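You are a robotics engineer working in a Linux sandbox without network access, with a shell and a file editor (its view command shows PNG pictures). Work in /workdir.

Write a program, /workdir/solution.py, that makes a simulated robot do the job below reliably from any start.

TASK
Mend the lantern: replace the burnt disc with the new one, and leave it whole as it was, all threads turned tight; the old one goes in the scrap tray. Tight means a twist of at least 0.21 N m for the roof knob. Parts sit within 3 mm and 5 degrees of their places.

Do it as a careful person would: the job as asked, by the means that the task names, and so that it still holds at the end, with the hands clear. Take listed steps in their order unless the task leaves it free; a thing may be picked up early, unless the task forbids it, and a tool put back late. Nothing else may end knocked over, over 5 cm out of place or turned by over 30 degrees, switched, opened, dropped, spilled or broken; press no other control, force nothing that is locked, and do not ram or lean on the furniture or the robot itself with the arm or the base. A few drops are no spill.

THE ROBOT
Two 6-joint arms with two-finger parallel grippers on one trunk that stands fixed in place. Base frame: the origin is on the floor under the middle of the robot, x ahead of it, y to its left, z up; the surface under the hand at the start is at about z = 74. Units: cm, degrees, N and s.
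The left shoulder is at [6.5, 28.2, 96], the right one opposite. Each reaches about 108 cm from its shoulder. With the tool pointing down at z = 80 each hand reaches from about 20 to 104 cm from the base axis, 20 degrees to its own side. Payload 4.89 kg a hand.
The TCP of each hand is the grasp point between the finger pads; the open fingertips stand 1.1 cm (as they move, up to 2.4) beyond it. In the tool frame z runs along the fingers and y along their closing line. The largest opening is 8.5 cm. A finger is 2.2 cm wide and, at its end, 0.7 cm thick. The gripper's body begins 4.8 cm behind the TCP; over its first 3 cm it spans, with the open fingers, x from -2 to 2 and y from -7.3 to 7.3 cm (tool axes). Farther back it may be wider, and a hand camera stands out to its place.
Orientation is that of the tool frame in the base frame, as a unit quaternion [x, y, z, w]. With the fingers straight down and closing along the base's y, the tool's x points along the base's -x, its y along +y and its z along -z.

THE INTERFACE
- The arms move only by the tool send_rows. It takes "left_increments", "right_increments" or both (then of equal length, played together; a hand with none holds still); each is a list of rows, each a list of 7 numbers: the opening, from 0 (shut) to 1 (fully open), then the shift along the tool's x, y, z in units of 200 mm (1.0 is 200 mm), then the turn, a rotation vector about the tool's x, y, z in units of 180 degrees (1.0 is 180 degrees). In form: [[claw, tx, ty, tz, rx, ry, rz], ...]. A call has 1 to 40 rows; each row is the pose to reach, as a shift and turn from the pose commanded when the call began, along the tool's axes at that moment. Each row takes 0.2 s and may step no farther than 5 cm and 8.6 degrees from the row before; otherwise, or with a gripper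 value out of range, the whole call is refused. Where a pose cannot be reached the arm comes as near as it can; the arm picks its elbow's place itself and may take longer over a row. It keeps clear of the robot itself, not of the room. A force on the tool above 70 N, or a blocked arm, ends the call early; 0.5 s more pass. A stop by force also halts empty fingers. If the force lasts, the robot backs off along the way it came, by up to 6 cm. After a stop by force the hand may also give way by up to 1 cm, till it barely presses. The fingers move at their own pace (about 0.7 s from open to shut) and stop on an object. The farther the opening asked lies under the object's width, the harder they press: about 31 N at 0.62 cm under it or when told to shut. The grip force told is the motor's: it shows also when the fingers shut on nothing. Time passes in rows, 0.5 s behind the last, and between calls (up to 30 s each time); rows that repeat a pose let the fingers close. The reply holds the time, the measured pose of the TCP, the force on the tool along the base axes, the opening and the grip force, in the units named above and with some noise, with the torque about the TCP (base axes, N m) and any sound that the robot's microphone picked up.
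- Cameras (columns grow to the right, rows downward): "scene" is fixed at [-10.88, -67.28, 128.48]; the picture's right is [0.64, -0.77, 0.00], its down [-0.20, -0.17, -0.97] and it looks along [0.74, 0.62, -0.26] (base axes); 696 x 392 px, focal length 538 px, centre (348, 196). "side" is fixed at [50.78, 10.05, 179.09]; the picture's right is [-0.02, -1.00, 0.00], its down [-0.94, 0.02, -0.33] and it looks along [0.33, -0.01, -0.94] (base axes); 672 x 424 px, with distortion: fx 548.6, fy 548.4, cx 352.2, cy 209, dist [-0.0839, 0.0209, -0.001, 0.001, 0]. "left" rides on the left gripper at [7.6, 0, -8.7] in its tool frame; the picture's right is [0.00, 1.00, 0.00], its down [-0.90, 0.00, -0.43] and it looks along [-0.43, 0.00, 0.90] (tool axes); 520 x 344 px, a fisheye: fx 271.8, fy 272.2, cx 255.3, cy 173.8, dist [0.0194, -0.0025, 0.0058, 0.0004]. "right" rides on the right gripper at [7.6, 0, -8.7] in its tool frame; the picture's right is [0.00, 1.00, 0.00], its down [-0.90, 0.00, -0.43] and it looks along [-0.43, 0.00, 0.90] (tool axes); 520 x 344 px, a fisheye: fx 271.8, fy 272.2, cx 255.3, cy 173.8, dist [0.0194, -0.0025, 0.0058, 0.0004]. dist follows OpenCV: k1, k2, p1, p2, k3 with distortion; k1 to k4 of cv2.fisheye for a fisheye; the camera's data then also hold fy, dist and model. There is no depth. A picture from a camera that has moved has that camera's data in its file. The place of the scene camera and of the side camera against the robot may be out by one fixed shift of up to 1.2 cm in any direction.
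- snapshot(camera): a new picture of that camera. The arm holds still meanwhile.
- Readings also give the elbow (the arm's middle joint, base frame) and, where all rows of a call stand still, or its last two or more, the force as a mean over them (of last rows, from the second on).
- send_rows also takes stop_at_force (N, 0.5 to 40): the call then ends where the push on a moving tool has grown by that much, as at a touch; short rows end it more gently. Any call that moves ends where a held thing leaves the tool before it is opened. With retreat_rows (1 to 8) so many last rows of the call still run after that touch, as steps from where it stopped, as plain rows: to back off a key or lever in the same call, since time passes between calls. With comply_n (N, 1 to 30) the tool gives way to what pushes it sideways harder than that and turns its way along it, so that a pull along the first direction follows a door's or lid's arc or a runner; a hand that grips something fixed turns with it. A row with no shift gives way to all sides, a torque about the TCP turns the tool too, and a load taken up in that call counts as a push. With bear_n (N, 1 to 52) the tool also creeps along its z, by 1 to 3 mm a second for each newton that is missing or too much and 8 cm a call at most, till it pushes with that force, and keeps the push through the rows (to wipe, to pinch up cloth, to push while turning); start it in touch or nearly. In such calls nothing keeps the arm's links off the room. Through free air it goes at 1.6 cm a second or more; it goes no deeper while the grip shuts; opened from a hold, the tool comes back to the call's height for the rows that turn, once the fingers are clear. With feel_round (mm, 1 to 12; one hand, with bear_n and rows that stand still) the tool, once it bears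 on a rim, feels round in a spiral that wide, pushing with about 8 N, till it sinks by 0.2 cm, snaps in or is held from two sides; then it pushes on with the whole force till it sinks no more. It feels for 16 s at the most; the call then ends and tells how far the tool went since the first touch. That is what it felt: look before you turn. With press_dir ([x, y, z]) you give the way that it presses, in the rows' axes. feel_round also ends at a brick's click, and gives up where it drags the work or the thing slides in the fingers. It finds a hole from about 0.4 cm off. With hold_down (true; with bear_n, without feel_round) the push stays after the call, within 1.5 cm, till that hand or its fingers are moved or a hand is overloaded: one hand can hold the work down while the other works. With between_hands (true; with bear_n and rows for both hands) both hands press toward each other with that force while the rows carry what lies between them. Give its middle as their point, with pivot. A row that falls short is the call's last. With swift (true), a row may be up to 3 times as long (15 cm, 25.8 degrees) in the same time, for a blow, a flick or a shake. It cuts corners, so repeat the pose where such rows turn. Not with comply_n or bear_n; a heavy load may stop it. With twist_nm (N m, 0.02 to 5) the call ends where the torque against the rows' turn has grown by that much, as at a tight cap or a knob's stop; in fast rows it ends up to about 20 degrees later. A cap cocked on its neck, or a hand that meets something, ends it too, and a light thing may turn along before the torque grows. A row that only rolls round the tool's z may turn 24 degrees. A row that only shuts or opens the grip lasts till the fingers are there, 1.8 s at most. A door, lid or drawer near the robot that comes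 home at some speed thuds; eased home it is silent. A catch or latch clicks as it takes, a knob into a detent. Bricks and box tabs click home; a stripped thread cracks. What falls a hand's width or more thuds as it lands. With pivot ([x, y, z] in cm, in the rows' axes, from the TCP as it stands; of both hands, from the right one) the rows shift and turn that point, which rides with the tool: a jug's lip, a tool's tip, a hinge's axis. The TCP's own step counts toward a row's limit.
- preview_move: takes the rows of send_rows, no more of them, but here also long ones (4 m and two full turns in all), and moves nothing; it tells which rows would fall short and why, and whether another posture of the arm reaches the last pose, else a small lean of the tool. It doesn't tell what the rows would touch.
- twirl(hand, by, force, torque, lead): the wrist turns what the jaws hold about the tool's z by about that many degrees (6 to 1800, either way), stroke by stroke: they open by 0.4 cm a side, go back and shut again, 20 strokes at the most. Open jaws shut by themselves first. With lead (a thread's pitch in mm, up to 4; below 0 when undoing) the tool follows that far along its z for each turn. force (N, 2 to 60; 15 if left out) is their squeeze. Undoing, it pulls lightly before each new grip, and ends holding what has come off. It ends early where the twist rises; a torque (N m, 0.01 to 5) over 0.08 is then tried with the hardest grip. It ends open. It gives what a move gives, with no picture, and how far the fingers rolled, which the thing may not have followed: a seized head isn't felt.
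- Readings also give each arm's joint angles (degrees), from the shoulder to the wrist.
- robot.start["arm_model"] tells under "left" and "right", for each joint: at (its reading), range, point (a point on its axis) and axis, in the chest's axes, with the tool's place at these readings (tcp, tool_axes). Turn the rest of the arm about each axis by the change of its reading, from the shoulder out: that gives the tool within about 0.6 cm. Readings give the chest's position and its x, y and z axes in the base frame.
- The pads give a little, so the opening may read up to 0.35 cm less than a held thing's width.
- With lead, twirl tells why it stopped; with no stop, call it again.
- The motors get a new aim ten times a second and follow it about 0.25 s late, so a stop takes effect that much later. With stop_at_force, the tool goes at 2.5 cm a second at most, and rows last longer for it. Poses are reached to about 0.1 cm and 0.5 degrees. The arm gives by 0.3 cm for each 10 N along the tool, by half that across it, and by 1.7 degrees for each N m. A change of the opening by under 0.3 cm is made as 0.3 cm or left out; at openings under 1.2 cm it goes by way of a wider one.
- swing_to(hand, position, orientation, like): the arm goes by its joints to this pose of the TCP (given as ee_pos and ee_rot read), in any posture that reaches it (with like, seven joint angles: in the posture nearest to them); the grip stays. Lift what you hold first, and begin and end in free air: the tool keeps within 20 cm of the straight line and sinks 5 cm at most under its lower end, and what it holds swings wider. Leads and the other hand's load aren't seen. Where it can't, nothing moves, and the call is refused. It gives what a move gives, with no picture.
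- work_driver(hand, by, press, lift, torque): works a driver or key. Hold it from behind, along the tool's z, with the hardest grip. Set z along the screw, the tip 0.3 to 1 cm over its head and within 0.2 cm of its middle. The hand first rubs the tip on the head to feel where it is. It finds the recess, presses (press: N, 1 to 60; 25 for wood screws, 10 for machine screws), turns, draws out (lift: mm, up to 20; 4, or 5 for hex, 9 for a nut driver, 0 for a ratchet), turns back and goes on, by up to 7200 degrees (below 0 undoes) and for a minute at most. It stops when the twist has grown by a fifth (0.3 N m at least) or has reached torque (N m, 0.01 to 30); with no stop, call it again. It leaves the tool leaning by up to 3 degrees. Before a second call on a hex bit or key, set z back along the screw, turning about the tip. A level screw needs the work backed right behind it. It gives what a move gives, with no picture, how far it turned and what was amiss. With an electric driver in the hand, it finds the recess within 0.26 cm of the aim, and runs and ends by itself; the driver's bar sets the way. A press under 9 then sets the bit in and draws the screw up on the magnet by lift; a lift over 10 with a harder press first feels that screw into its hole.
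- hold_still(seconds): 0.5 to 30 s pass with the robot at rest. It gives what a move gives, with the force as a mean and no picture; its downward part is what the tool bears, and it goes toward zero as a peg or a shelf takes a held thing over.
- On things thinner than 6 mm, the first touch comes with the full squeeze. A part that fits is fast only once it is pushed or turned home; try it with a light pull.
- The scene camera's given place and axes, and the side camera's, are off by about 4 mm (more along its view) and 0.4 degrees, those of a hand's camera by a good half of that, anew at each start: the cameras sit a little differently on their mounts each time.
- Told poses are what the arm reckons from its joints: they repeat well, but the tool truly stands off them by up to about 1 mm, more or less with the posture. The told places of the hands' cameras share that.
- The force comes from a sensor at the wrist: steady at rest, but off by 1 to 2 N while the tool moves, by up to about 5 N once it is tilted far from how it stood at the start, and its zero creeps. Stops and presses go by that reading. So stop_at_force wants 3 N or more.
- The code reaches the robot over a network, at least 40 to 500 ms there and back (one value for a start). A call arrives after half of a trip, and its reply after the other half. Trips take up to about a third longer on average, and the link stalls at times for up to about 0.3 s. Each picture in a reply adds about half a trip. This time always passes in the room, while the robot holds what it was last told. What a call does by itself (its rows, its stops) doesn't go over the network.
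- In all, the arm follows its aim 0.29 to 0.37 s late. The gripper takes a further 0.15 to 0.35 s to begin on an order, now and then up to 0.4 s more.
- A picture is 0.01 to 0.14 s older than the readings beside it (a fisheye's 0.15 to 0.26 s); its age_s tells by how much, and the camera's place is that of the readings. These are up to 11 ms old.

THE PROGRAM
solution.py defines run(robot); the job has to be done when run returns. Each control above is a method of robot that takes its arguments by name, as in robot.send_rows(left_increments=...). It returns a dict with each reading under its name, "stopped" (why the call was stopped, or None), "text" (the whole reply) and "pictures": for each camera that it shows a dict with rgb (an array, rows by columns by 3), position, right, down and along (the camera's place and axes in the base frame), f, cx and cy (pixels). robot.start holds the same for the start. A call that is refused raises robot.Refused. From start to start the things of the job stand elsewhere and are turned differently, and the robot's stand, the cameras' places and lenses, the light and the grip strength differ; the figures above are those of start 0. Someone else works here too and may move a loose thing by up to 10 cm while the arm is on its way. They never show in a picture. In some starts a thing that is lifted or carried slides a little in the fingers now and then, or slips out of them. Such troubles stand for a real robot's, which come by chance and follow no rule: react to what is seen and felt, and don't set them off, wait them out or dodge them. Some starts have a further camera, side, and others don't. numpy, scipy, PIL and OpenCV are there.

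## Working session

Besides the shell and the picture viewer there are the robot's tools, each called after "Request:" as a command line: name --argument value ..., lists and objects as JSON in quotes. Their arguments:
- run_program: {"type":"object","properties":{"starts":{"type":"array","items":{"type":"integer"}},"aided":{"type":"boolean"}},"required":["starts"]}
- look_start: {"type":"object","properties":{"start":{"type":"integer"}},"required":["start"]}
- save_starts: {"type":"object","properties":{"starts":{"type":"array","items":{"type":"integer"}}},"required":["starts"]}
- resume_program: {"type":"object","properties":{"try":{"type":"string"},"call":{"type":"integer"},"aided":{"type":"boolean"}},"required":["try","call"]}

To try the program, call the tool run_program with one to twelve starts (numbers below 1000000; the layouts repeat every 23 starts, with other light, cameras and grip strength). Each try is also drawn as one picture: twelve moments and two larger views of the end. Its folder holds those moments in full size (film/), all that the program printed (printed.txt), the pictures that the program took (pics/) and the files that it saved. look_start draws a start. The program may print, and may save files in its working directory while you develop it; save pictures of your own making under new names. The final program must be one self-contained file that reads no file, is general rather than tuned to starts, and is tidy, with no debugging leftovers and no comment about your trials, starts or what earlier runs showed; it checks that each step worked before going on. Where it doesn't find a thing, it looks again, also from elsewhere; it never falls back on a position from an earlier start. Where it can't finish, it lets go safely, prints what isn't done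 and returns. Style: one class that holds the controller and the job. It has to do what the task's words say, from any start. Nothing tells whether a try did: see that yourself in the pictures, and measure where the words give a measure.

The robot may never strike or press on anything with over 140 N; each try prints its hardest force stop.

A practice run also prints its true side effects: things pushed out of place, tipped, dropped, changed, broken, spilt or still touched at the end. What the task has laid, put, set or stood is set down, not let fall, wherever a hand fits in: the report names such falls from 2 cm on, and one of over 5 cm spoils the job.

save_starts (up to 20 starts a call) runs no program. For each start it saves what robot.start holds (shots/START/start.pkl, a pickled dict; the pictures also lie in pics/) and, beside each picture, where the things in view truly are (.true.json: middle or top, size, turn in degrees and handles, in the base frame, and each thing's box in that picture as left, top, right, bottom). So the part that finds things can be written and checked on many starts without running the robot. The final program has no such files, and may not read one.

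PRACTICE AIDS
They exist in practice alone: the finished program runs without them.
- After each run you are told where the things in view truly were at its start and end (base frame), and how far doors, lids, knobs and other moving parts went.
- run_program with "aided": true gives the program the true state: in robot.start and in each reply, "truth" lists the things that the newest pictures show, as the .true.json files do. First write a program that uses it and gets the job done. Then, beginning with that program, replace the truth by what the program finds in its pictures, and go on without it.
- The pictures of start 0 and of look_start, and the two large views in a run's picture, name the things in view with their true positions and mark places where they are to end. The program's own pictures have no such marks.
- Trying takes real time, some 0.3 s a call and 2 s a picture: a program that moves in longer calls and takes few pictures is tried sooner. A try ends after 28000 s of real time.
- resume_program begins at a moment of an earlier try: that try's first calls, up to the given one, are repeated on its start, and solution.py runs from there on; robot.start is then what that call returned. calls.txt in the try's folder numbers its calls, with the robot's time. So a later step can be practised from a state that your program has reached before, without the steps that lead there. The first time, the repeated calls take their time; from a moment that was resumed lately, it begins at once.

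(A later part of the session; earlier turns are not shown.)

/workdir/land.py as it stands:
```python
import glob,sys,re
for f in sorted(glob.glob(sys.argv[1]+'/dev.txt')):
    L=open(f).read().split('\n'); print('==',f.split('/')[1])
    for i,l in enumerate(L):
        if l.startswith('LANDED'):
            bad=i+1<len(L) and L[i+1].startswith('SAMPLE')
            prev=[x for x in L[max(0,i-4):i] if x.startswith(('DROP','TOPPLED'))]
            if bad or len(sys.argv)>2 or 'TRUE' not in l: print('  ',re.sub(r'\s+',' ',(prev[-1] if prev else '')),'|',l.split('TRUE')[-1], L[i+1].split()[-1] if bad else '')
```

```bash
cd /workdir && python3 land.py 'runs/017_*' && nproc && free -g | head -2
```

```text
== 017_start46
   DROP medium louvre from [-6.14 8.21 14.86] |  [80.0, 32.4, 77.8] zc-h/2 76.50 yaw -84.0 tilt 40 136
   DROP large louvre from [-8.96 -3.21 15.18] |  [77.6, 19.9, 78.0] zc-h/2 76.70 yaw -93.0 tilt 33 177
   TOPPLED large louvre |  [68.7, 19.6, 75.3] zc-h/2 74.00 yaw -139.0 tilt 180 297
   TOPPLED globe |  [63.7, 80.7, 80.2] zc-h/2 75.45 yaw 55.0 tilt 90 429
== 017_start47
   DROP small louvre from [-2.8 11.19 11.5 ] |  [71.6, 38.5, 75.7] zc-h/2 74.40 yaw 129.0 tilt 135 108
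   DROP large louvre from [-5.15 -6.44 19.5 ] | LANDED large louvre  
   DROP burnt disc from [-6.5 -6.01 19.5 ] |  [73.0, 20.3, 75.1] zc-h/2 74.20 yaw -81.0 tilt 2 279
   TOPPLED small louvre |  [79.2, 48.0, 75.7] zc-h/2 74.40 yaw -62.0 tilt 135 371
== 017_start48
   DROP large louvre from [-4.45 -8.61 17.08] |  [89.2, -0.6, 75.3] zc-h/2 74.00 yaw 83.0 tilt 180 202
   TOPPLED medium louvre |  [65.9, 52.0, 75.3] zc-h/2 74.00 yaw -43.0 tilt 180 381
   DROP medium louvre from [-2.42 -1.32 19.7 ] | LANDED medium louvre  
   DROP small louvre from [-2.2 10.09 13. ] |  [82.9, 32.6, 75.5] zc-h/2 74.20 yaw -180.0 tilt 3 483
== 017_start49
== 017_start50
   DROP knob from [ 2.43 14.67 15.5 ] |  [90.9, 38.9, 75.1] zc-h/2 74.00 yaw -34.0 tilt 180 54
   DROP globe from [-4.22 10.95 15. ] |  [75.6, 50.6, 78.7] zc-h/2 73.95 yaw 109.0 tilt 180 195
   DROP new disc from [ 2.48 -7.53 19.5 ] |  [89.2, 2.0, 75.6] zc-h/2 74.70 yaw -159.0 tilt 7 289
   TOPPLED large louvre |  [71.2, -2.1, 75.3] zc-h/2 74.00 yaw 21.0 tilt 180 389
   DROP large louvre from [-6.88 -6.09 19. ] |  [73.9, 10.2, 75.6] zc-h/2 74.30 yaw -68.0 tilt 4 432
   TOPPLED roof | LANDED roof  
== 017_start51
   DROP burnt disc from [-8.28 -8.67 16.19] |  [77.4, 7.2, 77.5] zc-h/2 76.60 yaw -107.0 tilt 26 167
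   DROP large louvre from [-4.97 -1.7 19.5 ] |  [77.1, 11.8, 78.0] zc-h/2 76.70 yaw -91.0 tilt 34 226
   TOPPLED medium louvre | LANDED medium louvre  
   TOPPLED globe |  [64.5, 71.6, 80.2] zc-h/2 75.45 yaw 55.0 tilt 90 359
== 017_start52
   DROP medium louvre from [-5.46 7.09 19.5 ] |  [76.5, 31.0, 75.3] zc-h/2 74.00 yaw 99.0 tilt 180 94
   DROP large louvre from [-8.14 -2.86 17.34] |  [76.5, 21.7, 77.9] zc-h/2 76.60 yaw -87.0 tilt 32 201
   DROP large louvre from [-7.28 -2.91 19.5 ] |  [77.6, 20.2, 78.0] zc-h/2 76.70 yaw -113.0 tilt 33 262
   TOPPLED roof | LANDED roof  
== 017_start53
   TOPPLED large louvre | LANDED large louvre  
   TOPPLED medium louvre | LANDED medium louvre  
   DROP medium louvre from [-1.83 2.38 19.7 ] | LANDED medium louvre  
== 017_start54
== 017_start55
   DROP large louvre from [-7.29 -2.58 19.5 ] |  [63.4, 22.6, 75.3] zc-h/2 74.00 yaw -56.0 tilt 180 117
   TOPPLED large louvre |  [69.0, 24.6, 75.3] zc-h/2 74.00 yaw -153.0 tilt 180 198
   TOPPLED medium louvre |  [69.4, 54.0, 75.7] zc-h/2 74.40 yaw 6.0 tilt 144 259
   DROP small louvre from [-0.4 11.14 12.1 ] |  [85.3, 43.7, 75.5] zc-h/2 74.20 yaw -146.0 tilt 3 340
== 017_start56
== 017_start57
   DROP medium louvre from [-3.77 7.13 19.5 ] |  [77.1, 22.3, 75.3] zc-h/2 74.00 yaw -40.0 tilt 180 145
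   DROP burnt disc from [-5.94 -8.74 14.7 ] |  [79.8, 0.2, 77.6] zc-h/2 76.70 yaw -81.0 tilt 25 202
   TOPPLED medium louvre |  [76.1, 29.0, 75.3] zc-h/2 74.00 yaw -176.0 tilt 180 327
   TOPPLED globe |  [64.6, 66.4, 80.2] zc-h/2 75.45 yaw 65.0 tilt 90 428
2
               total        used        free      shared  buff/cache   available
Mem:               3           0           3           0           0           3
```

```bash
cd /workdir && for s in 46 47 48 51 52 57; do echo "=== $s"; grep -nE "inspect|>>|DROP|TOPPLED|LANDED" runs/017_start$s/dev.txt | cut -c1-230 | head -60; done
```

```text
=== 46
35:DROP knob from [-0.   -0.   19.04]
37:LANDED knob TRUE [86.0, 25.0, 92.2] zc-h/2 91.10 yaw -52.0 tilt 0
38:>> (dropped knob)
60:DROP knob from [ 0.   0.  19.7]
62:LANDED knob TRUE [86.0, 25.0, 92.2] zc-h/2 91.10 yaw -120.0 tilt 0
63:>> (dropped knob)
131:DROP medium louvre from [-6.14  8.21 14.86]
133:LANDED medium louvre TRUE [80.0, 32.4, 77.8] zc-h/2 76.50 yaw -84.0 tilt 40
135:>> (dropped medium louvre)
146: 155  435.5     inspect(medium louvre, [80.44 32.02 77.04]) -> mid [80.07 32.53 77.74] tilt 39.6 up [-0.41  0.49  0.77] TRUE [80.0, 32.4, 77.8] zc-h/2 76.50 yaw -84.0 tilt 40
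171:DROP large louvre from [-8.96 -3.21 15.18]
173:LANDED large louvre TRUE [77.6, 19.9, 78.0] zc-h/2 76.70 yaw -93.0 tilt 33
175:>> (dropped large louvre)
190:>> the fingers did not get the large louvre
203: 207  604.0     inspect(large louvre, [84.4  18.38 80.09]) -> None TRUE [77.6, 19.9, 78.0] zc-h/2 76.70 yaw -93.0 tilt 33
204: 213  625.6     inspect(large louvre, [100.4   16.36  80.26]) -> mid [103.29  17.35  79.1 ] tilt 57.4 up [ 0.84 -0.07  0.54] TRUE [77.6, 19.9, 78.0] zc-h/2 76.70 yaw -93.0 tilt 33
207:>> no hand gets at the fallen large louvre
217: 224  671.9     inspect(large louvre, [103.4   27.81  87.39]) -> mid [104.56  23.92  78.98] tilt 64.9 up [ 0.9  -0.07  0.42] TRUE [77.6, 19.9, 78.0] zc-h/2 76.70 yaw -93.0 tilt 33
231: 243  751.0     inspect(large louvre, [78.14 20.31 77.19]) -> mid [77.8  20.07 77.94] tilt 32.3 up [-0.46 -0.28  0.84] TRUE [77.6, 19.9, 78.0] zc-h/2 76.70 yaw -93.0 tilt 33
291:TOPPLED large louvre
293:LANDED large louvre TRUE [68.7, 19.6, 75.3] zc-h/2 74.00 yaw -139.0 tilt 180
298: 311  946.1     inspect(large louvre, [68.64 19.73 76.96]) -> mid [68.74 19.7  75.55] tilt 179.4 up [ 0.01 -0.   -1.  ] TRUE [68.7, 19.6, 75.3] zc-h/2 74.00 yaw -139.0 tilt 180
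312: 330 1021.1     inspect(large louvre, [69.17 18.97 74.26]) -> mid [69.25 18.97 75.25] tilt 0.1 up [ 0. -0.  1.] TRUE [69.2, 18.9, 75.3] zc-h/2 74.00 yaw -132.0 tilt 0
340:>> the fingers did not get the medium louvre
352: 363 1118.5     inspect(medium louvre, [70.62 55.   74.3 ]) -> mid [70.66 55.08 75.21] tilt 0.3 up [ 0.   -0.01  1.  ] TRUE [70.6, 55.0, 75.3] zc-h/2 74.00 yaw 170.0 tilt 0
362:DROP medium louvre from [-14.19  27.49  10.5 ]
364:LANDED medium louvre TRUE [68.2, 59.0, 75.3] zc-h/2 74.00 yaw 168.0 tilt 0
365:>> (dropped medium louvre)
375: 384 1185.7     inspect(medium louvre, [68.19 59.   74.29]) -> mid [68.23 59.07 75.24] tilt 0.5 up [ 0.01 -0.    1.  ] TRUE [68.2, 59.0, 75.3] zc-h/2 74.00 yaw 168.0 tilt 0
427:TOPPLED globe
429:LANDED globe TRUE [63.7, 80.7, 80.2] zc-h/2 75.45 yaw 55.0 tilt 90
434: 443 1351.7     inspect(globe, [49.86 80.28 81.65]) -> None TRUE [63.7, 80.7, 80.2] zc-h/2 75.45 yaw 55.0 tilt 90
435: 449 1375.3     inspect(globe, [87.67 81.71 81.33]) -> None TRUE [63.7, 80.7, 80.2] zc-h/2 75.45 yaw 55.0 tilt 90
436: 455 1395.5     inspect(globe, [86.56 90.87 80.29]) -> None TRUE [63.7, 80.7, 80.2] zc-h/2 75.45 yaw 55.0 tilt 90
438: 463 1434.7     inspect(globe, [40.19 80.4  81.45]) -> None TRUE [63.7, 80.7, 80.2] zc-h/2 75.45 yaw 55.0 tilt 90
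439: 469 1460.4     inspect(globe, [42.45 79.24 90.06]) -> mid [49.95 78.8  81.16] tilt 106.8 up [-0.96  0.   -0.29] TRUE [63.7, 80.7, 80.2] zc-h/2 75.45 yaw 55.0 tilt 90
445:>> the fingers met something on their way to the globe
453: 482 1512.4     inspect(globe, [29.77 83.32 81.15]) -> None TRUE [64.7, 79.7, 80.2] zc-h/2 75.45 yaw 54.0 tilt 90
454: 488 1538.1     inspect(globe, [32.97 78.82 88.41]) -> None TRUE [64.7, 79.7, 80.2] zc-h/2 75.45 yaw 54.0 tilt 90
455: 494 1564.6     inspect(globe, [70.37 90.83 80.52]) -> None TRUE [64.7, 79.7, 80.2] zc-h/2 75.45 yaw 54.0 tilt 90
457: 502 1599.7     inspect(globe, [65.05 80.42 78.14]) -> None TRUE [64.7, 79.7, 80.2] zc-h/2 75.45 yaw 54.0 tilt 90
458: 508 1624.4     inspect(globe, [39.82 80.31 81.91]) -> None TRUE [64.7, 79.7, 80.2] zc-h/2 75.45 yaw 54.0 tilt 90
459: 514 1649.1     inspect(globe, [40.4  81.01 88.72]) -> mid [39.3  78.46 78.99] tilt 71.9 up [ 0.95 -0.    0.31] TRUE [64.7, 79.7, 80.2] zc-h/2 75.45 yaw 54.0 tilt 90
466:>> the fingers did not get the globe
475: 529 1707.0     inspect(globe, [44.79 81.39 81.48]) -> mid [40.48 79.56 78.05] tilt 69.0 up [0.93 0.   0.36] TRUE [64.7, 79.7, 80.2] zc-h/2 75.45 yaw 54.0 tilt 90
482:>> the fingers did not get the globe
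491: 544 1764.2     inspect(globe, [42.47 69.99 89.58]) -> mid [39.02 66.03 80.39] tilt 72.9 up [ 0.96 -0.    0.29] TRUE [64.7, 79.7, 80.2] zc-h/2 75.45 yaw 54.0 tilt 90
498:>> the fingers did not get the globe
507: 559 1820.9     inspect(globe, [43.7  61.27 81.21]) -> None TRUE [64.7, 79.7, 80.2] zc-h/2 75.45 yaw 54.0 tilt 90
508: 565 1845.7     inspect(globe, [41.25 59.43 88.96]) -> None TRUE [64.7, 79.7, 80.2] zc-h/2 75.45 yaw 54.0 tilt 90
509: 571 1869.8     inspect(globe, [16.94 66.3  89.29]) -> None TRUE [64.7, 79.7, 80.2] zc-h/2 75.45 yaw 54.0 tilt 90
511: 579 1906.4     inspect(globe, [64.6  80.04 79.44]) -> None TRUE [64.7, 79.7, 80.2] zc-h/2 75.45 yaw 54.0 tilt 90
512: 585 1930.8     inspect(globe, [39.44 80.27 81.86]) -> None TRUE [64.7, 79.7, 80.2] zc-h/2 75.45 yaw 54.0 tilt 90
513: 591 1955.8     inspect(globe, [40.56 80.89 89.06]) -> None TRUE [64.7, 79.7, 80.2] zc-h/2 75.45 yaw 54.0 tilt 90
515: 599 1992.5     inspect(globe, [48.85 66.58 81.04]) -> mid [49.25 62.74 84.33] tilt 105.5 up [-0.96  0.   -0.27] TRUE [64.7, 79.7, 80.2] zc-h/2 75.45 yaw 54.0 tilt 90
522:>> the fingers did not get the globe
531: 614 2051.0     inspect(globe, [45.86 70.45 89.22]) -> mid [39.96 71.56 81.13] tilt 78.4 up [ 0.98 -0.    0.2 ] TRUE [64.7, 79.7, 80.2] zc-h/2 75.45 yaw 54.0 tilt 90
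538:>> the fingers did not get the globe
542:>> Not done: install the globe, install the roof, install the knob, scrap the burnt disc
=== 47
35:DROP knob from [ 0.   0.  19.7]
37:LANDED knob TRUE [86.0, 20.0, 92.2] zc-h/2 91.10 yaw -146.0 tilt 0
38:>> (dropped knob)
97:DROP small louvre from [-2.8  11.19 11.5 ]
99:LANDED small louvre TRUE [71.6, 38.5, 75.7] zc-h/2 74.40 yaw 129.0 tilt 135
101:>> (dropped small louvre)
112: 127  354.2     inspect(small louvre, [97.94 30.36 78.38]) -> mid [100.99  28.93  76.95] tilt 55.6 up [0.82 0.01 0.57] TRUE [71.6, 38.5, 75.7] zc-h/2 74.40 yaw 129.0 tilt 135
115:>> no hand gets at the fallen small louvre
125: 138  400.4     inspect(small louvre, [88.07 26.16 78.56]) -> None TRUE [71.6, 38.5, 75.7] zc-h/2 74.40 yaw 129.0 tilt 135
126: 144  424.7     inspect(small louvre, [87.75 23.9  85.42]) -> None TRUE [71.6, 38.5, 75.7] zc-h/2 74.40 yaw 129.0 tilt 135
127: 150  444.3     inspect(small louvre, [99.62 11.59 79.44]) -> mid [101.19  12.01  73.89] tilt 126.4 up [-0.8   0.04 -0.59] TRUE [71.6, 38.5, 75.7] zc-h/2 74.40 yaw 129.0 tilt 135
141: 169  520.1     inspect(small louvre, [84.54 26.06 78.27]) -> None TRUE [71.6, 38.5, 75.7] zc-h/2 74.40 yaw 129.0 tilt 135
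142: 175  545.0     inspect(small louvre, [85.89 28.86 86.46]) -> None TRUE [71.6, 38.5, 75.7] zc-h/2 74.40 yaw 129.0 tilt 135
143: 181  564.9     inspect(small louvre, [97.4  32.61 79.11]) -> mid [101.37  29.75  77.93] tilt 70.9 up [0.95 0.01 0.33] TRUE [71.6, 38.5, 75.7] zc-h/2 74.40 yaw 129.0 tilt 135
157: 200  639.0     inspect(small louvre, [72.33 39.   77.51]) -> mid [71.68 38.66 75.78] tilt 136.9 up [-0.63 -0.26 -0.73] TRUE [71.6, 38.5, 75.7] zc-h/2 74.40 yaw 129.0 tilt 135
171: 219  711.3     inspect(small louvre, [79.23 47.79 74.23]) -> mid [79.27 47.77 75.25] tilt 0.5 up [ 0.   -0.01  1.  ] TRUE [79.3, 47.7, 75.3] zc-h/2 74.00 yaw -27.0 tilt 0
191:DROP large louvre from [-5.15 -6.44 19.5 ]
193:LANDED large louvre 
194:>> (dropped large louvre)
205: 251  834.5     inspect(large louvre, [76.82  8.56 76.73]) -> mid [77.14  8.3  75.55] tilt 179.7 up [ 0.  0. -1.] 
219: 270  915.9     inspect(large louvre, [74.13  5.1  74.21]) -> mid [74.19  5.08 75.22] tilt 0.4 up [ 0.01 -0.    1.  ] TRUE [74.2, 5.0, 75.3] zc-h/2 74.00 yaw -41.0 tilt 0
228:DROP burnt disc from [-6.5  -6.01 19.5 ]
230:LANDED burnt disc TRUE [73.0, 20.3, 75.1] zc-h/2 74.20 yaw -81.0 tilt 2
232:>> (dropped burnt disc)
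243: 298 1017.6     inspect(burnt disc, [72.94 20.37 74.57]) -> mid [73.01 20.4  75.38] tilt 2.0 up [0.03 0.   1.  ] TRUE [73.0, 20.3, 75.1] zc-h/2 74.20 yaw -81.0 tilt 2
329:TOPPLED small louvre
331:LANDED small louvre TRUE [79.2, 48.0, 75.7] zc-h/2 74.40 yaw -62.0 tilt 135
336: 385 1252.2     inspect(small louvre, [92.73 31.37 85.16]) -> mid [98.69 27.35 76.49] tilt 125.5 up [-0.81 -0.02 -0.58] TRUE [79.2, 48.0, 75.7] zc-h/2 74.40 yaw -62.0 tilt 135
350: 404 1324.2     inspect(small louvre, [82.22 68.47 85.95]) -> None TRUE [79.2, 48.0, 75.7] zc-h/2 74.40 yaw -62.0 tilt 135
351: 410 1350.8     inspect(small louvre, [89.18 26.31 78.35]) -> None TRUE [79.2, 48.0, 75.7] zc-h/2 74.40 yaw -62.0 tilt 135
352: 416 1370.2     inspect(small louvre, [97.75 30.77 78.76]) -> mid [100.92  27.25  77.45] tilt 59.5 up [0.86 0.01 0.51] TRUE [79.2, 48.0, 75.7] zc-h/2 74.40 yaw -62.0 tilt 135
355:>> no hand gets at the fallen small louvre
365: 427 1410.3     inspect(small louvre, [106.82  25.78  78.43]) -> None TRUE [79.2, 48.0, 75.7] zc-h/2 74.40 yaw -62.0 tilt 135
366: 433 1426.8     inspect(small louvre, [109.79  35.61  79.01]) -> None TRUE [79.2, 48.0, 75.7] zc-h/2 74.40 yaw -62.0 tilt 135
367: 439 1448.4     inspect(small louvre, [88.04 26.23 78.83]) -> None TRUE [79.2, 48.0, 75.7] zc-h/2 74.40 yaw -62.0 tilt 135
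369: 445 1473.0     inspect(small louvre, [106.19  -6.16  86.28]) -> mid [109.59  -6.5   90.99] tilt 90.1 up [ 0.34  0.94 -0.  ] 
372:>> no hand gets at the fallen small louvre
382: 454 1508.9     inspect(small louvre, [108.86   1.83  79.03]) -> mid [110.88   1.11  79.01] tilt 98.1 up [ 0.24  0.96 -0.14] 
385:>> no hand gets at the fallen small louvre
395: 466 1555.0     inspect(small louvre, [107.59  -8.76  78.95]) -> None TRUE [79.2, 48.0, 75.7] zc-h/2 74.40 yaw -62.0 tilt 135
396: 470 1566.6     inspect(small louvre, [109.78  -7.66  86.43]) -> mid [106.14  -4.22  77.76] tilt 69.9 up [-0.55  0.76  0.34] TRUE [79.2, 48.0, 75.7] zc-h/2 74.40 yaw -62.0 tilt 135
399:>> no hand gets at the fallen small louvre
409: 482 1605.7     inspect(small louvre, [91.83 -9.74 78.41]) -> mid [ 94.29 -13.11  81.8 ] tilt 150.1 up [-0.5  -0.   -0.87] TRUE [79.2, 48.0, 75.7] zc-h/2 74.40 yaw -62.0 tilt 135
423: 501 1680.8     inspect(small louvre, [84.1  26.04 78.43]) -> None TRUE [79.2, 48.0, 75.7] zc-h/2 74.40 yaw -62.0 tilt 135
424: 507 1705.4     inspect(small louvre, [82.52 68.74 85.58]) -> None TRUE [79.2, 48.0, 75.7] zc-h/2 74.40 yaw -62.0 tilt 135
425: 513 1725.1     inspect(small louvre, [97.71 31.91 78.74]) -> mid [100.84  28.5   77.59] tilt 59.7 up [0.86 0.01 0.5 ] TRUE [79.2, 48.0, 75.7] zc-h/2 74.40 yaw -62.0 tilt 135
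428:>> no hand gets at the fallen small louvre
438: 524 1766.3     inspect(small louvre, [104.13  34.35  78.93]) -> mid [101.4   32.96  77.57] tilt 69.8 up [0.94 0.01 0.35] TRUE [79.2, 48.0, 75.7] zc-h/2 74.40 yaw -62.0 tilt 135
452: 543 1838.5     inspect(small louvre, [84.22 26.08 78.44]) -> None TRUE [79.2, 52.1, 75.7] zc-h/2 74.40 yaw -58.0 tilt 135
453: 549 1863.0     inspect(small louvre, [82.91 68.6  85.77]) -> None TRUE [79.2, 52.1, 75.7] zc-h/2 74.40 yaw -58.0 tilt 135
454: 555 1882.4     inspect(small louvre, [98.04 31.51 78.39]) -> mid [100.84  28.41  77.59] tilt 59.8 up [0.86 0.01 0.5 ] TRUE [79.2, 52.1, 75.7] zc-h/2 74.40 yaw -58.0 tilt 135
457:>> no hand gets at the fallen small louvre
460:>> Not done: install the small louvre, install the globe, topple the roof, install the roof, install the knob, scrap the burnt disc
=== 48
39:DROP knob from [ 0.   0.  19.7]
41:LANDED knob TRUE [86.0, 20.0, 92.2] zc-h/2 91.10 yaw -147.0 tilt 0
42:>> (dropped knob)
60:DROP knob from [ 0.    0.   19.24]
62:LANDED knob TRUE [86.0, 20.0, 92.2] zc-h/2 91.10 yaw 170.0 tilt 0
63:>> (dropped knob)
97:DROP roof from [-2.4  1.4 19.7]
99:LANDED roof TRUE [86.0, 19.9, 89.1] zc-h/2 87.80 yaw -89.0 tilt 0
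100:>> (dropped roof)
114:DROP roof from [-4.8  2.8 19.5]
116:LANDED roof TRUE [86.0, 20.0, 89.1] zc-h/2 87.80 yaw -88.0 tilt 0
117:>> (dropped roof)
130:>> the roof slipped out of the fingers
156:>> the globe slipped out of the fingers
183:DROP small louvre from [-2.8  11.21 11.5 ]
185:LANDED small louvre TRUE [80.4, 45.9, 75.3] zc-h/2 74.00 yaw 179.0 tilt 0
186:>> (dropped small louvre)
197: 183  516.4     inspect(small louvre, [80.37 45.87 74.26]) -> mid [80.4  45.9  75.25] tilt 0.4 up [ 0.01 -0.    1.  ] TRUE [80.4, 45.9, 75.3] zc-h/2 74.00 yaw 179.0 tilt 0
218:DROP large louvre from [-4.45 -8.61 17.08]
220:LANDED large louvre TRUE [89.2, -0.6, 75.3] zc-h/2 74.00 yaw 83.0 tilt 180
222:>> (dropped large louvre)
237:>> the fingers did not get the large louvre
250: 232  685.9     inspect(large louvre, [98.93 11.36 87.12]) -> None TRUE [89.2, -0.6, 75.3] zc-h/2 74.00 yaw 83.0 tilt 180
251: 238  708.1     inspect(large louvre, [89.14 -0.65 76.61]) -> mid [89.19 -0.61 75.61] tilt 179.5 up [ 0.   -0.01 -1.  ] TRUE [89.2, -0.6, 75.3] zc-h/2 74.00 yaw 83.0 tilt 180
265: 257  795.1     inspect(large louvre, [ 70.1  -11.41  74.26]) -> mid [ 70.16 -11.38  75.26] tilt 0.2 up [0. 0. 1.] TRUE [70.1, -11.4, 75.3] zc-h/2 74.00 yaw -141.0 tilt 0
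292:DROP new disc from [-5.04 -1.86 19.5 ]
294:LANDED new disc TRUE [70.2, 14.2, 74.9] zc-h/2 74.00 yaw -119.0 tilt 0
295:>> (dropped new disc)
306: 293  919.1     inspect(new disc, [70.2  14.12 74.06]) -> mid [70.21 14.15 75.22] tilt 0.1 up [-0.  0.  1.] TRUE [70.2, 14.2, 74.9] zc-h/2 74.00 yaw -119.0 tilt 0
351:>> the new disc does not go down to its seat
412:TOPPLED medium louvre
414:LANDED medium louvre TRUE [65.9, 52.0, 75.3] zc-h/2 74.00 yaw -43.0 tilt 180
419: 395 1248.6     inspect(medium louvre, [65.65 51.85 76.76]) -> mid [65.94 51.99 75.56] tilt 179.8 up [ 0. -0. -1.] TRUE [65.9, 52.0, 75.3] zc-h/2 74.00 yaw -43.0 tilt 180
433: 414 1324.9     inspect(medium louvre, [56.93  4.06 74.25]) -> mid [56.98  4.11 75.23] tilt 0.3 up [0.01 0.   1.  ] TRUE [57.0, 4.1, 75.3] zc-h/2 74.00 yaw 73.0 tilt 0
444:DROP medium louvre from [-2.42 -1.32 19.7 ]
446:LANDED medium louvre 
447:>> (dropped medium louvre)
458: 437 1402.7     inspect(medium louvre, [72.35  8.23 76.71]) -> mid [72.37  8.17 75.57] tilt 179.8 up [ 0.  0. -1.] 
472: 456 1476.9     inspect(medium louvre, [57.04  4.14 74.26]) -> mid [57.06  4.18 75.24] tilt 0.4 up [0.01 0.   1.  ] TRUE [57.0, 4.2, 75.3] zc-h/2 74.00 yaw 147.0 tilt 0
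506:DROP small louvre from [-2.2  10.09 13.  ]
508:LANDED small louvre TRUE [82.9, 32.6, 75.5] zc-h/2 74.20 yaw -180.0 tilt 3
510:>> (dropped small louvre)
521: 502 1610.5     inspect(small louvre, [82.91 32.53 74.29]) -> mid [82.89 32.58 75.46] tilt 3.3 up [-0.04  0.05  1.  ] TRUE [82.9, 32.6, 75.5] zc-h/2 74.20 yaw -180.0 tilt 3
584:TOPPLED roof
586:LANDED roof TRUE [62.4, 27.8, 75.3] zc-h/2 74.00 yaw 27.0 tilt 0
590: 566 1800.4     inspect(roof, [62.37 27.69 74.32]) -> mid [62.44 27.68 75.25] tilt 0.6 up [ 0.01 -0.01  1.  ] TRUE [62.4, 27.8, 75.3] zc-h/2 74.00 yaw 27.0 tilt 0
609: 587 1858.9     inspect(knob, [90.03 43.96 75.4 ]) -> mid [90.1  43.91 75.1 ] tilt 0.0 up [0. 0. 1.] TRUE [90.1, 43.9, 75.1] zc-h/2 74.00 yaw -30.0 tilt 0
< truncated lines 163-187 >
...5 yaw 55.0 tilt 90
378: 373 1077.1     inspect(globe, [49.68 72.61 81.47]) -> None TRUE [64.5, 71.6, 80.2] zc-h/2 75.45 yaw 55.0 tilt 90
379: 379 1104.4     inspect(globe, [87.6  72.4  81.75]) -> None TRUE [64.5, 71.6, 80.2] zc-h/2 75.45 yaw 55.0 tilt 90
380: 385 1126.6     inspect(globe, [84.91 80.69 80.84]) -> None TRUE [64.5, 71.6, 80.2] zc-h/2 75.45 yaw 55.0 tilt 90
382: 393 1165.0     inspect(globe, [63.34 82.33 81.65]) -> None TRUE [64.5, 71.6, 80.2] zc-h/2 75.45 yaw 55.0 tilt 90
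383: 399 1191.7     inspect(globe, [81.28 79.85 89.16]) -> mid [81.46 87.81 79.96] tilt 109.6 up [-0.   -0.94 -0.34] TRUE [64.5, 71.6, 80.2] zc-h/2 75.45 yaw 55.0 tilt 90
390:>> the fingers did not get the globe
399: 414 1247.4     inspect(globe, [94.38 83.2  82.12]) -> None TRUE [64.5, 71.6, 80.2] zc-h/2 75.45 yaw 55.0 tilt 90
400: 420 1266.2     inspect(globe, [98.41 76.8  86.65]) -> None TRUE [64.5, 71.6, 80.2] zc-h/2 75.45 yaw 55.0 tilt 90
401: 424 1281.4     inspect(globe, [100.55  92.29  87.94]) -> None TRUE [64.5, 71.6, 80.2] zc-h/2 75.45 yaw 55.0 tilt 90
403: 432 1311.1     inspect(globe, [91.34 73.12 80.01]) -> None TRUE [64.5, 71.6, 80.2] zc-h/2 75.45 yaw 55.0 tilt 90
404: 438 1336.8     inspect(globe, [65.88 76.65 81.63]) -> None TRUE [64.5, 71.6, 80.2] zc-h/2 75.45 yaw 55.0 tilt 90
405: 444 1356.8     inspect(globe, [108.05  70.87  88.17]) -> None TRUE [64.5, 71.6, 80.2] zc-h/2 75.45 yaw 55.0 tilt 90
407: 452 1393.2     inspect(globe, [40.72 79.52 81.6 ]) -> None TRUE [64.5, 71.6, 80.2] zc-h/2 75.45 yaw 55.0 tilt 90
408: 458 1420.7     inspect(globe, [80.23 79.97 88.78]) -> mid [81.22 79.48 76.79] tilt 76.5 up [0.   0.97 0.23] TRUE [64.5, 71.6, 80.2] zc-h/2 75.45 yaw 55.0 tilt 90
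415:>> the fingers did not get the globe
424: 473 1475.1     inspect(globe, [87.84 74.31 81.71]) -> None TRUE [64.5, 71.6, 80.2] zc-h/2 75.45 yaw 55.0 tilt 90
425: 479 1496.0     inspect(globe, [87.28 74.3  89.65]) -> None TRUE [64.5, 71.6, 80.2] zc-h/2 75.45 yaw 55.0 tilt 90
426: 485 1515.4     inspect(globe, [94.1  80.91 88.82]) -> mid [98.05 77.7  76.1 ] tilt 56.6 up [-0.    0.83  0.55] TRUE [64.5, 71.6, 80.2] zc-h/2 75.45 yaw 55.0 tilt 90
432:>> the fingers met something on their way to the globe
440: 498 1561.7     inspect(globe, [104.1   80.24  81.32]) -> None TRUE [64.5, 71.6, 80.2] zc-h/2 75.45 yaw 55.0 tilt 90
441: 504 1582.7     inspect(globe, [91.46 72.61 81.73]) -> None TRUE [64.5, 71.6, 80.2] zc-h/2 75.45 yaw 55.0 tilt 90
442: 508 1597.0     inspect(globe, [104.94  82.02  88.19]) -> mid [100.99  89.6   79.7 ] tilt 91.3 up [ 0.   -1.   -0.02] TRUE [64.5, 71.6, 80.2] zc-h/2 75.45 yaw 55.0 tilt 90
449:>> the fingers did not get the globe
458: 517 1625.8     inspect(globe, [109.    91.94  87.92]) -> None TRUE [64.5, 71.6, 80.2] zc-h/2 75.45 yaw 55.0 tilt 90
459: 523 1643.6     inspect(globe, [101.35  81.26  89.08]) -> None TRUE [64.5, 71.6, 80.2] zc-h/2 75.45 yaw 55.0 tilt 90
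460: 527 1657.2     inspect(globe, [107.98  79.02  89.32]) -> None TRUE [64.5, 71.6, 80.2] zc-h/2 75.45 yaw 55.0 tilt 90
462: 535 1684.7     inspect(globe, [91.07 73.   80.36]) -> None TRUE [64.5, 71.6, 80.2] zc-h/2 75.45 yaw 55.0 tilt 90
463: 541 1709.2     inspect(globe, [64.81 77.19 81.89]) -> None TRUE [64.5, 71.6, 80.2] zc-h/2 75.45 yaw 55.0 tilt 90
464: 541 1709.2     inspect(globe, [108.04  86.96  89.58]) -> None TRUE [64.5, 71.6, 80.2] zc-h/2 75.45 yaw 55.0 tilt 90
466: 549 1743.6     inspect(globe, [82.02 82.44 81.65]) -> None TRUE [64.5, 71.6, 80.2] zc-h/2 75.45 yaw 55.0 tilt 90
467: 555 1767.9     inspect(globe, [81.16 80.01 89.  ]) -> mid [84.04 79.43 76.89] tilt 76.3 up [0.   0.97 0.24] TRUE [64.5, 71.6, 80.2] zc-h/2 75.45 yaw 55.0 tilt 90
474:>> the fingers did not get the globe
483: 570 1819.0     inspect(globe, [100.18  81.89  81.35]) -> None TRUE [64.5, 71.6, 80.2] zc-h/2 75.45 yaw 55.0 tilt 90
484: 576 1836.5     inspect(globe, [101.33  78.98  88.4 ]) -> None TRUE [64.5, 71.6, 80.2] zc-h/2 75.45 yaw 55.0 tilt 90
485: 582 1853.9     inspect(globe, [102.02  85.78  87.98]) -> None TRUE [64.5, 71.6, 80.2] zc-h/2 75.45 yaw 55.0 tilt 90
487: 590 1885.3     inspect(globe, [91.11 73.04 80.28]) -> None TRUE [64.5, 71.6, 80.2] zc-h/2 75.45 yaw 55.0 tilt 90
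488: 596 1910.2     inspect(globe, [65.14 77.13 81.72]) -> None TRUE [64.5, 71.6, 80.2] zc-h/2 75.45 yaw 55.0 tilt 90
=== 52
84:DROP medium louvre from [-5.46  7.09 19.5 ]
86:LANDED medium louvre TRUE [76.5, 31.0, 75.3] zc-h/2 74.00 yaw 99.0 tilt 180
88:>> (dropped medium louvre)
99: 113  329.8     inspect(medium louvre, [76.22 31.11 76.97]) -> mid [76.52 31.04 75.58] tilt 179.0 up [ 0.01 -0.01 -1.  ] TRUE [76.5, 31.0, 75.3] zc-h/2 74.00 yaw 99.0 tilt 180
113: 132  400.9     inspect(medium louvre, [65.95 50.57 74.25]) -> mid [66.05 50.63 75.21] tilt 0.4 up [ 0.01 -0.    1.  ] TRUE [66.0, 50.6, 75.3] zc-h/2 74.00 yaw -101.0 tilt 0
134:>> the burnt disc slipped out of the fingers
146: 161  520.5     inspect(burnt disc, [76.02  5.41 74.11]) -> mid [76.1   5.36 75.2 ] tilt 0.3 up [-0.01  0.    1.  ] TRUE [76.1, 5.4, 74.9] zc-h/2 74.00 yaw -89.0 tilt 0
194:DROP large louvre from [-8.14 -2.86 17.34]
196:LANDED large louvre TRUE [76.5, 21.7, 77.9] zc-h/2 76.60 yaw -87.0 tilt 32
198:>> (dropped large louvre)
209: 220  677.6     inspect(large louvre, [77.61 22.2  77.08]) -> mid [76.5  21.7  77.83] tilt 31.8 up [-0.5  -0.18  0.85] TRUE [76.5, 21.7, 77.9] zc-h/2 76.60 yaw -87.0 tilt 32
234:>> the large louvre slipped out of the fingers
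246: 252  773.9     inspect(large louvre, [68.94 18.16 74.26]) -> mid [69.03 18.17 75.23] tilt 0.4 up [0.01 0.   1.  ] TRUE [69.0, 18.2, 75.3] zc-h/2 74.00 yaw -116.0 tilt 0
256:DROP large louvre from [-7.28 -2.91 19.5 ]
258:LANDED large louvre TRUE [77.6, 20.2, 78.0] zc-h/2 76.70 yaw -113.0 tilt 33
260:>> (dropped large louvre)
271: 281  862.0     inspect(large louvre, [78.06 20.53 77.17]) -> mid [77.65 20.27 77.9 ] tilt 33.2 up [-0.48 -0.27  0.84] TRUE [77.6, 20.2, 78.0] zc-h/2 76.70 yaw -113.0 tilt 33
376:TOPPLED roof
378:LANDED roof 
382: 377 1125.2     inspect(roof, [77.25 27.02 79.62]) -> None 
383: 383 1150.6     inspect(roof, [67.64 54.75 81.18]) -> None 
385: 391 1186.9     inspect(roof, [59.63 34.91 78.44]) -> mid [60.34 33.98 75.53] tilt 179.6 up [ 0.01 -0.   -1.  ] 
399: 410 1262.4     inspect(roof, [60.9  33.72 74.24]) -> mid [60.92 33.69 75.22] tilt 0.7 up [-0.   -0.01  1.  ] TRUE [60.9, 33.8, 75.3] zc-h/2 74.00 yaw -159.0 tilt 0
418: 431 1319.8     inspect(knob, [90.01 48.98 75.4 ]) -> mid [90.01 49.01 75.1 ] tilt 0.0 up [0. 0. 1.] TRUE [90.0, 49.0, 75.1] zc-h/2 74.00 yaw 155.0 tilt 0
430:DROP knob from [ 1.64  9.82 17.5 ]
432:LANDED knob TRUE [88.0, 37.1, 75.1] zc-h/2 74.00 yaw -133.0 tilt 0
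433:>> (dropped knob)
440: 446 1352.8     inspect(knob, [87.9 37.  75.4]) -> None TRUE [88.0, 37.1, 75.1] zc-h/2 74.00 yaw -133.0 tilt 0
441: 448 1355.6     inspect(knob, [87.67 36.83 75.4 ]) -> None TRUE [88.0, 37.1, 75.1] zc-h/2 74.00 yaw -133.0 tilt 0
442: 452 1362.0     inspect(knob, [87.42 37.21 75.4 ]) -> None TRUE [88.0, 37.1, 75.1] zc-h/2 74.00 yaw -133.0 tilt 0
443: 454 1366.0     inspect(knob, [87.6  36.82 75.4 ]) -> None TRUE [88.0, 37.1, 75.1] zc-h/2 74.00 yaw -133.0 tilt 0
444:>> the knob was not found
451: 473 1411.5     inspect(knob, [87.97 37.15 75.4 ]) -> None TRUE [88.0, 37.1, 75.1] zc-h/2 74.00 yaw -133.0 tilt 0
452: 475 1414.4     inspect(knob, [87.75 36.65 75.4 ]) -> None TRUE [88.0, 37.1, 75.1] zc-h/2 74.00 yaw -133.0 tilt 0
453: 479 1420.7     inspect(knob, [87.44 37.14 75.4 ]) -> None TRUE [88.0, 37.1, 75.1] zc-h/2 74.00 yaw -133.0 tilt 0
454: 481 1424.8     inspect(knob, [87.62 36.93 75.4 ]) -> None TRUE [88.0, 37.1, 75.1] zc-h/2 74.00 yaw -133.0 tilt 0
455:>> the knob was not found
462: 500 1470.3     inspect(knob, [87.97 37.08 75.4 ]) -> None TRUE [88.0, 37.1, 75.1] zc-h/2 74.00 yaw -133.0 tilt 0
463: 502 1473.1     inspect(knob, [87.9 36.8 75.4]) -> None TRUE [88.0, 37.1, 75.1] zc-h/2 74.00 yaw -133.0 tilt 0
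464: 506 1479.5     inspect(knob, [87.44 37.14 75.4 ]) -> None TRUE [88.0, 37.1, 75.1] zc-h/2 74.00 yaw -133.0 tilt 0
465: 508 1483.6     inspect(knob, [87.69 36.89 75.4 ]) -> None TRUE [88.0, 37.1, 75.1] zc-h/2 74.00 yaw -133.0 tilt 0
466:>> the knob was not found
473: 527 1529.0     inspect(knob, [87.97 37.08 75.4 ]) -> None TRUE [88.0, 37.1, 75.1] zc-h/2 74.00 yaw -133.0 tilt 0
474: 529 1531.9     inspect(knob, [87.98 36.72 75.4 ]) -> None TRUE [88.0, 37.1, 75.1] zc-h/2 74.00 yaw -133.0 tilt 0
475: 533 1538.2     inspect(knob, [87.48 37.18 75.4 ]) -> None TRUE [88.0, 37.1, 75.1] zc-h/2 74.00 yaw -133.0 tilt 0
476: 535 1542.3     inspect(knob, [87.65 36.96 75.4 ]) -> None TRUE [88.0, 37.1, 75.1] zc-h/2 74.00 yaw -133.0 tilt 0
477:>> the knob was not found
484: 554 1587.9     inspect(knob, [87.9  37.08 75.4 ]) -> None TRUE [88.0, 37.1, 75.1] zc-h/2 74.00 yaw -133.0 tilt 0
485: 556 1590.8     inspect(knob, [87.72 36.87 75.4 ]) -> None TRUE [88.0, 37.1, 75.1] zc-h/2 74.00 yaw -133.0 tilt 0
486: 560 1597.1     inspect(knob, [87.4  37.17 75.4 ]) -> None TRUE [88.0, 37.1, 75.1] zc-h/2 74.00 yaw -133.0 tilt 0
487: 562 1601.2     inspect(knob, [87.51 36.95 75.4 ]) -> None TRUE [88.0, 37.1, 75.1] zc-h/2 74.00 yaw -133.0 tilt 0
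488:>> the knob was not found
491:>> Not done: install the knob, topple the burnt disc, scrap the burnt disc
=== 57
38:DROP knob from [-0.   -0.01 19.7 ]
40:LANDED knob TRUE [86.0, 10.0, 92.2] zc-h/2 91.10 yaw -75.0 tilt 0
41:>> (dropped knob)
60:DROP knob from [ 0.   -0.01 19.7 ]
62:LANDED knob TRUE [86.0, 10.0, 92.2] zc-h/2 91.10 yaw -157.0 tilt 0
63:>> (dropped knob)
119:DROP small louvre from [-2.12  8.41 18.5 ]
121:LANDED small louvre TRUE [72.9, 41.6, 75.3] zc-h/2 74.00 yaw -162.0 tilt 0
122:>> (dropped small louvre)
133: 136  374.7     inspect(small louvre, [72.9  41.54 74.29]) -> mid [72.96 41.62 75.2 ] tilt 0.2 up [ 0. -0.  1.] TRUE [72.9, 41.6, 75.3] zc-h/2 74.00 yaw -162.0 tilt 0
142:DROP medium louvre from [-3.77  7.13 19.5 ]
144:LANDED medium louvre TRUE [77.1, 22.3, 75.3] zc-h/2 74.00 yaw -40.0 tilt 180
146:>> (dropped medium louvre)
157: 164  470.3     inspect(medium louvre, [77.11 22.21 76.88]) -> mid [77.16 22.28 75.52] tilt 179.5 up [ 0.01 -0.   -1.  ] TRUE [77.1, 22.3, 75.3] zc-h/2 74.00 yaw -40.0 tilt 180
171: 183  547.6     inspect(medium louvre, [76.   29.19 74.27]) -> mid [76.05 29.26 75.2 ] tilt 0.2 up [ 0. -0.  1.] TRUE [76.0, 29.3, 75.3] zc-h/2 74.00 yaw -111.0 tilt 0
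192:DROP burnt disc from [-5.94 -8.74 14.7 ]
194:LANDED burnt disc TRUE [79.8, 0.2, 77.6] zc-h/2 76.70 yaw -81.0 tilt 25
196:>> (dropped burnt disc)
207: 221  685.5     inspect(burnt disc, [79.85  1.15 77.22]) -> mid [79.81  0.19 77.85] tilt 23.1 up [-0.23 -0.32  0.92] TRUE [79.8, 0.2, 77.6] zc-h/2 76.70 yaw -81.0 tilt 25
236:DROP new disc from [-9.81 -3.58 14.75]
238:LANDED new disc TRUE [73.9, 5.6, 74.9] zc-h/2 74.00 yaw 176.0 tilt 0
239:>> (dropped new disc)
250: 259  797.6     inspect(new disc, [73.87  5.6  74.16]) -> mid [73.91  5.6  75.15] tilt 0.4 up [-0.01 -0.    1.  ] TRUE [73.9, 5.6, 74.9] zc-h/2 74.00 yaw 176.0 tilt 0
260:DROP new disc from [-4.86 -1.75 19.5 ]
262:LANDED new disc TRUE [74.0, 5.0, 74.9] zc-h/2 74.00 yaw 168.0 tilt 0
263:>> (dropped new disc)
274: 282  872.0     inspect(new disc, [74.02  5.   74.11]) -> mid [74.02  5.   75.16] tilt 0.6 up [-0.01  0.    1.  ] TRUE [74.0, 5.0, 74.9] zc-h/2 74.00 yaw 168.0 tilt 0
326:TOPPLED medium louvre
328:LANDED medium louvre TRUE [76.1, 29.0, 75.3] zc-h/2 74.00 yaw -176.0 tilt 180
333: 341 1040.3     inspect(medium louvre, [75.75 28.97 76.92]) -> mid [76.15 28.99 75.53] tilt 179.3 up [ 0.01 -0.   -1.  ] TRUE [76.1, 29.0, 75.3] zc-h/2 74.00 yaw -176.0 tilt 180
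347: 360 1116.0     inspect(medium louvre, [75.87 28.96 74.26]) -> mid [75.93 29.03 75.21] tilt 0.3 up [ 0. -0.  1.] TRUE [75.8, 29.0, 75.3] zc-h/2 74.00 yaw 27.0 tilt 0
376:DROP small louvre from [-4.38 10.55 11.5 ]
378:LANDED small louvre TRUE [79.7, 22.8, 75.3] zc-h/2 74.00 yaw -172.0 tilt 0
379:>> (dropped small louvre)
390: 398 1227.2     inspect(small louvre, [79.72 22.76 74.24]) -> mid [79.78 22.77 75.22] tilt 0.2 up [ 0. -0.  1.] TRUE [79.7, 22.8, 75.3] zc-h/2 74.00 yaw -172.0 tilt 0
423:TOPPLED globe
425:LANDED globe TRUE [64.6, 66.4, 80.2] zc-h/2 75.45 yaw 65.0 tilt 90
430: 442 1352.8     inspect(globe, [49.67 66.66 81.23]) -> None TRUE [64.6, 66.4, 80.2] zc-h/2 75.45 yaw 65.0 tilt 90
431: 448 1379.8     inspect(globe, [80.99 64.84 88.97]) -> None TRUE [64.6, 66.4, 80.2] zc-h/2 75.45 yaw 65.0 tilt 90
432: 454 1405.7     inspect(globe, [85.72 75.49 80.97]) -> None TRUE [64.6, 66.4, 80.2] zc-h/2 75.45 yaw 65.0 tilt 90
434: 462 1442.9     inspect(globe, [40.14 79.97 80.67]) -> None TRUE [64.6, 66.4, 80.2] zc-h/2 75.45 yaw 65.0 tilt 90
435: 468 1468.6     inspect(globe, [39.84 81.81 81.47]) -> None TRUE [64.6, 66.4, 80.2] zc-h/2 75.45 yaw 65.0 tilt 90
436: 474 1494.0     inspect(globe, [40.72 79.54 89.  ]) -> None TRUE [64.6, 66.4, 80.2] zc-h/2 75.45 yaw 65.0 tilt 90
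438: 482 1531.5     inspect(globe, [69.5  65.29 81.65]) -> None TRUE [64.6, 66.4, 80.2] zc-h/2 75.45 yaw 65.0 tilt 90
439: 488 1556.7     inspect(globe, [48.93 57.97 81.02]) -> None TRUE [64.6, 66.4, 80.2] zc-h/2 75.45 yaw 65.0 tilt 90
440: 494 1582.0     inspect(globe, [69.63 68.87 88.09]) -> None TRUE [64.6, 66.4, 80.2] zc-h/2 75.45 yaw 65.0 tilt 90
442: 502 1611.0     inspect(globe, [105.8   29.93  81.3 ]) -> mid [111.08  21.99  80.27] tilt 88.6 up [-0.34  0.94  0.02] TRUE [64.6, 66.4, 80.2] zc-h/2 75.45 yaw 65.0 tilt 90
448:>> the fingers met something on their way to the globe
456: 515 1648.1     inspect(globe, [102.59  15.18  80.92]) -> mid [95.92 10.81 76.28] tilt 52.2 up [0.75 0.24 0.61] TRUE [64.6, 66.4, 80.2] zc-h/2 75.45 yaw 65.0 tilt 90
459:>> no hand gets at the fallen globe
467: 526 1683.9     inspect(globe, [103.19  -0.58  80.83]) -> None TRUE [64.6, 66.4, 80.2] zc-h/2 75.45 yaw 65.0 tilt 90
468: 532 1702.5     inspect(globe, [109.37  15.88  86.57]) -> None TRUE [64.6, 66.4, 80.2] zc-h/2 75.45 yaw 65.0 tilt 90
469: 536 1713.5     inspect(globe, [107.17  25.76  81.68]) -> mid [106.39  29.41  83.25] tilt 68.9 up [-0.39 -0.85  0.36] TRUE [64.6, 66.4, 80.2] zc-h/2 75.45 yaw 65.0 tilt 90
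476:>> the fingers did not get the globe
485: 551 1758.2     inspect(globe, [109.52  25.01  89.33]) -> None TRUE [64.6, 66.4, 80.2] zc-h/2 75.45 yaw 65.0 tilt 90
486: 557 1772.7     inspect(globe, [99.1  15.95 80.8 ]) -> mid [104.85  15.57  81.41] tilt 109.7 up [-0.9  -0.28 -0.34] TRUE [64.6, 66.4, 80.2] zc-h/2 75.45 yaw 65.0 tilt 90
489:>> no hand gets at the fallen globe
496: 564 1799.7     inspect(globe, [107.95  25.15  80.69]) -> None TRUE [64.6, 66.4, 80.2] zc-h/2 75.45 yaw 65.0 tilt 90
497: 570 1814.2     inspect(globe, [103.33   0.66  80.45]) -> None TRUE [64.6, 66.4, 80.2] zc-h/2 75.45 yaw 65.0 tilt 90
498: 576 1834.1     inspect(globe, [100.55  23.4   89.28]) -> None TRUE [64.6, 66.4, 80.2] zc-h/2 75.45 yaw 65.0 tilt 90
```

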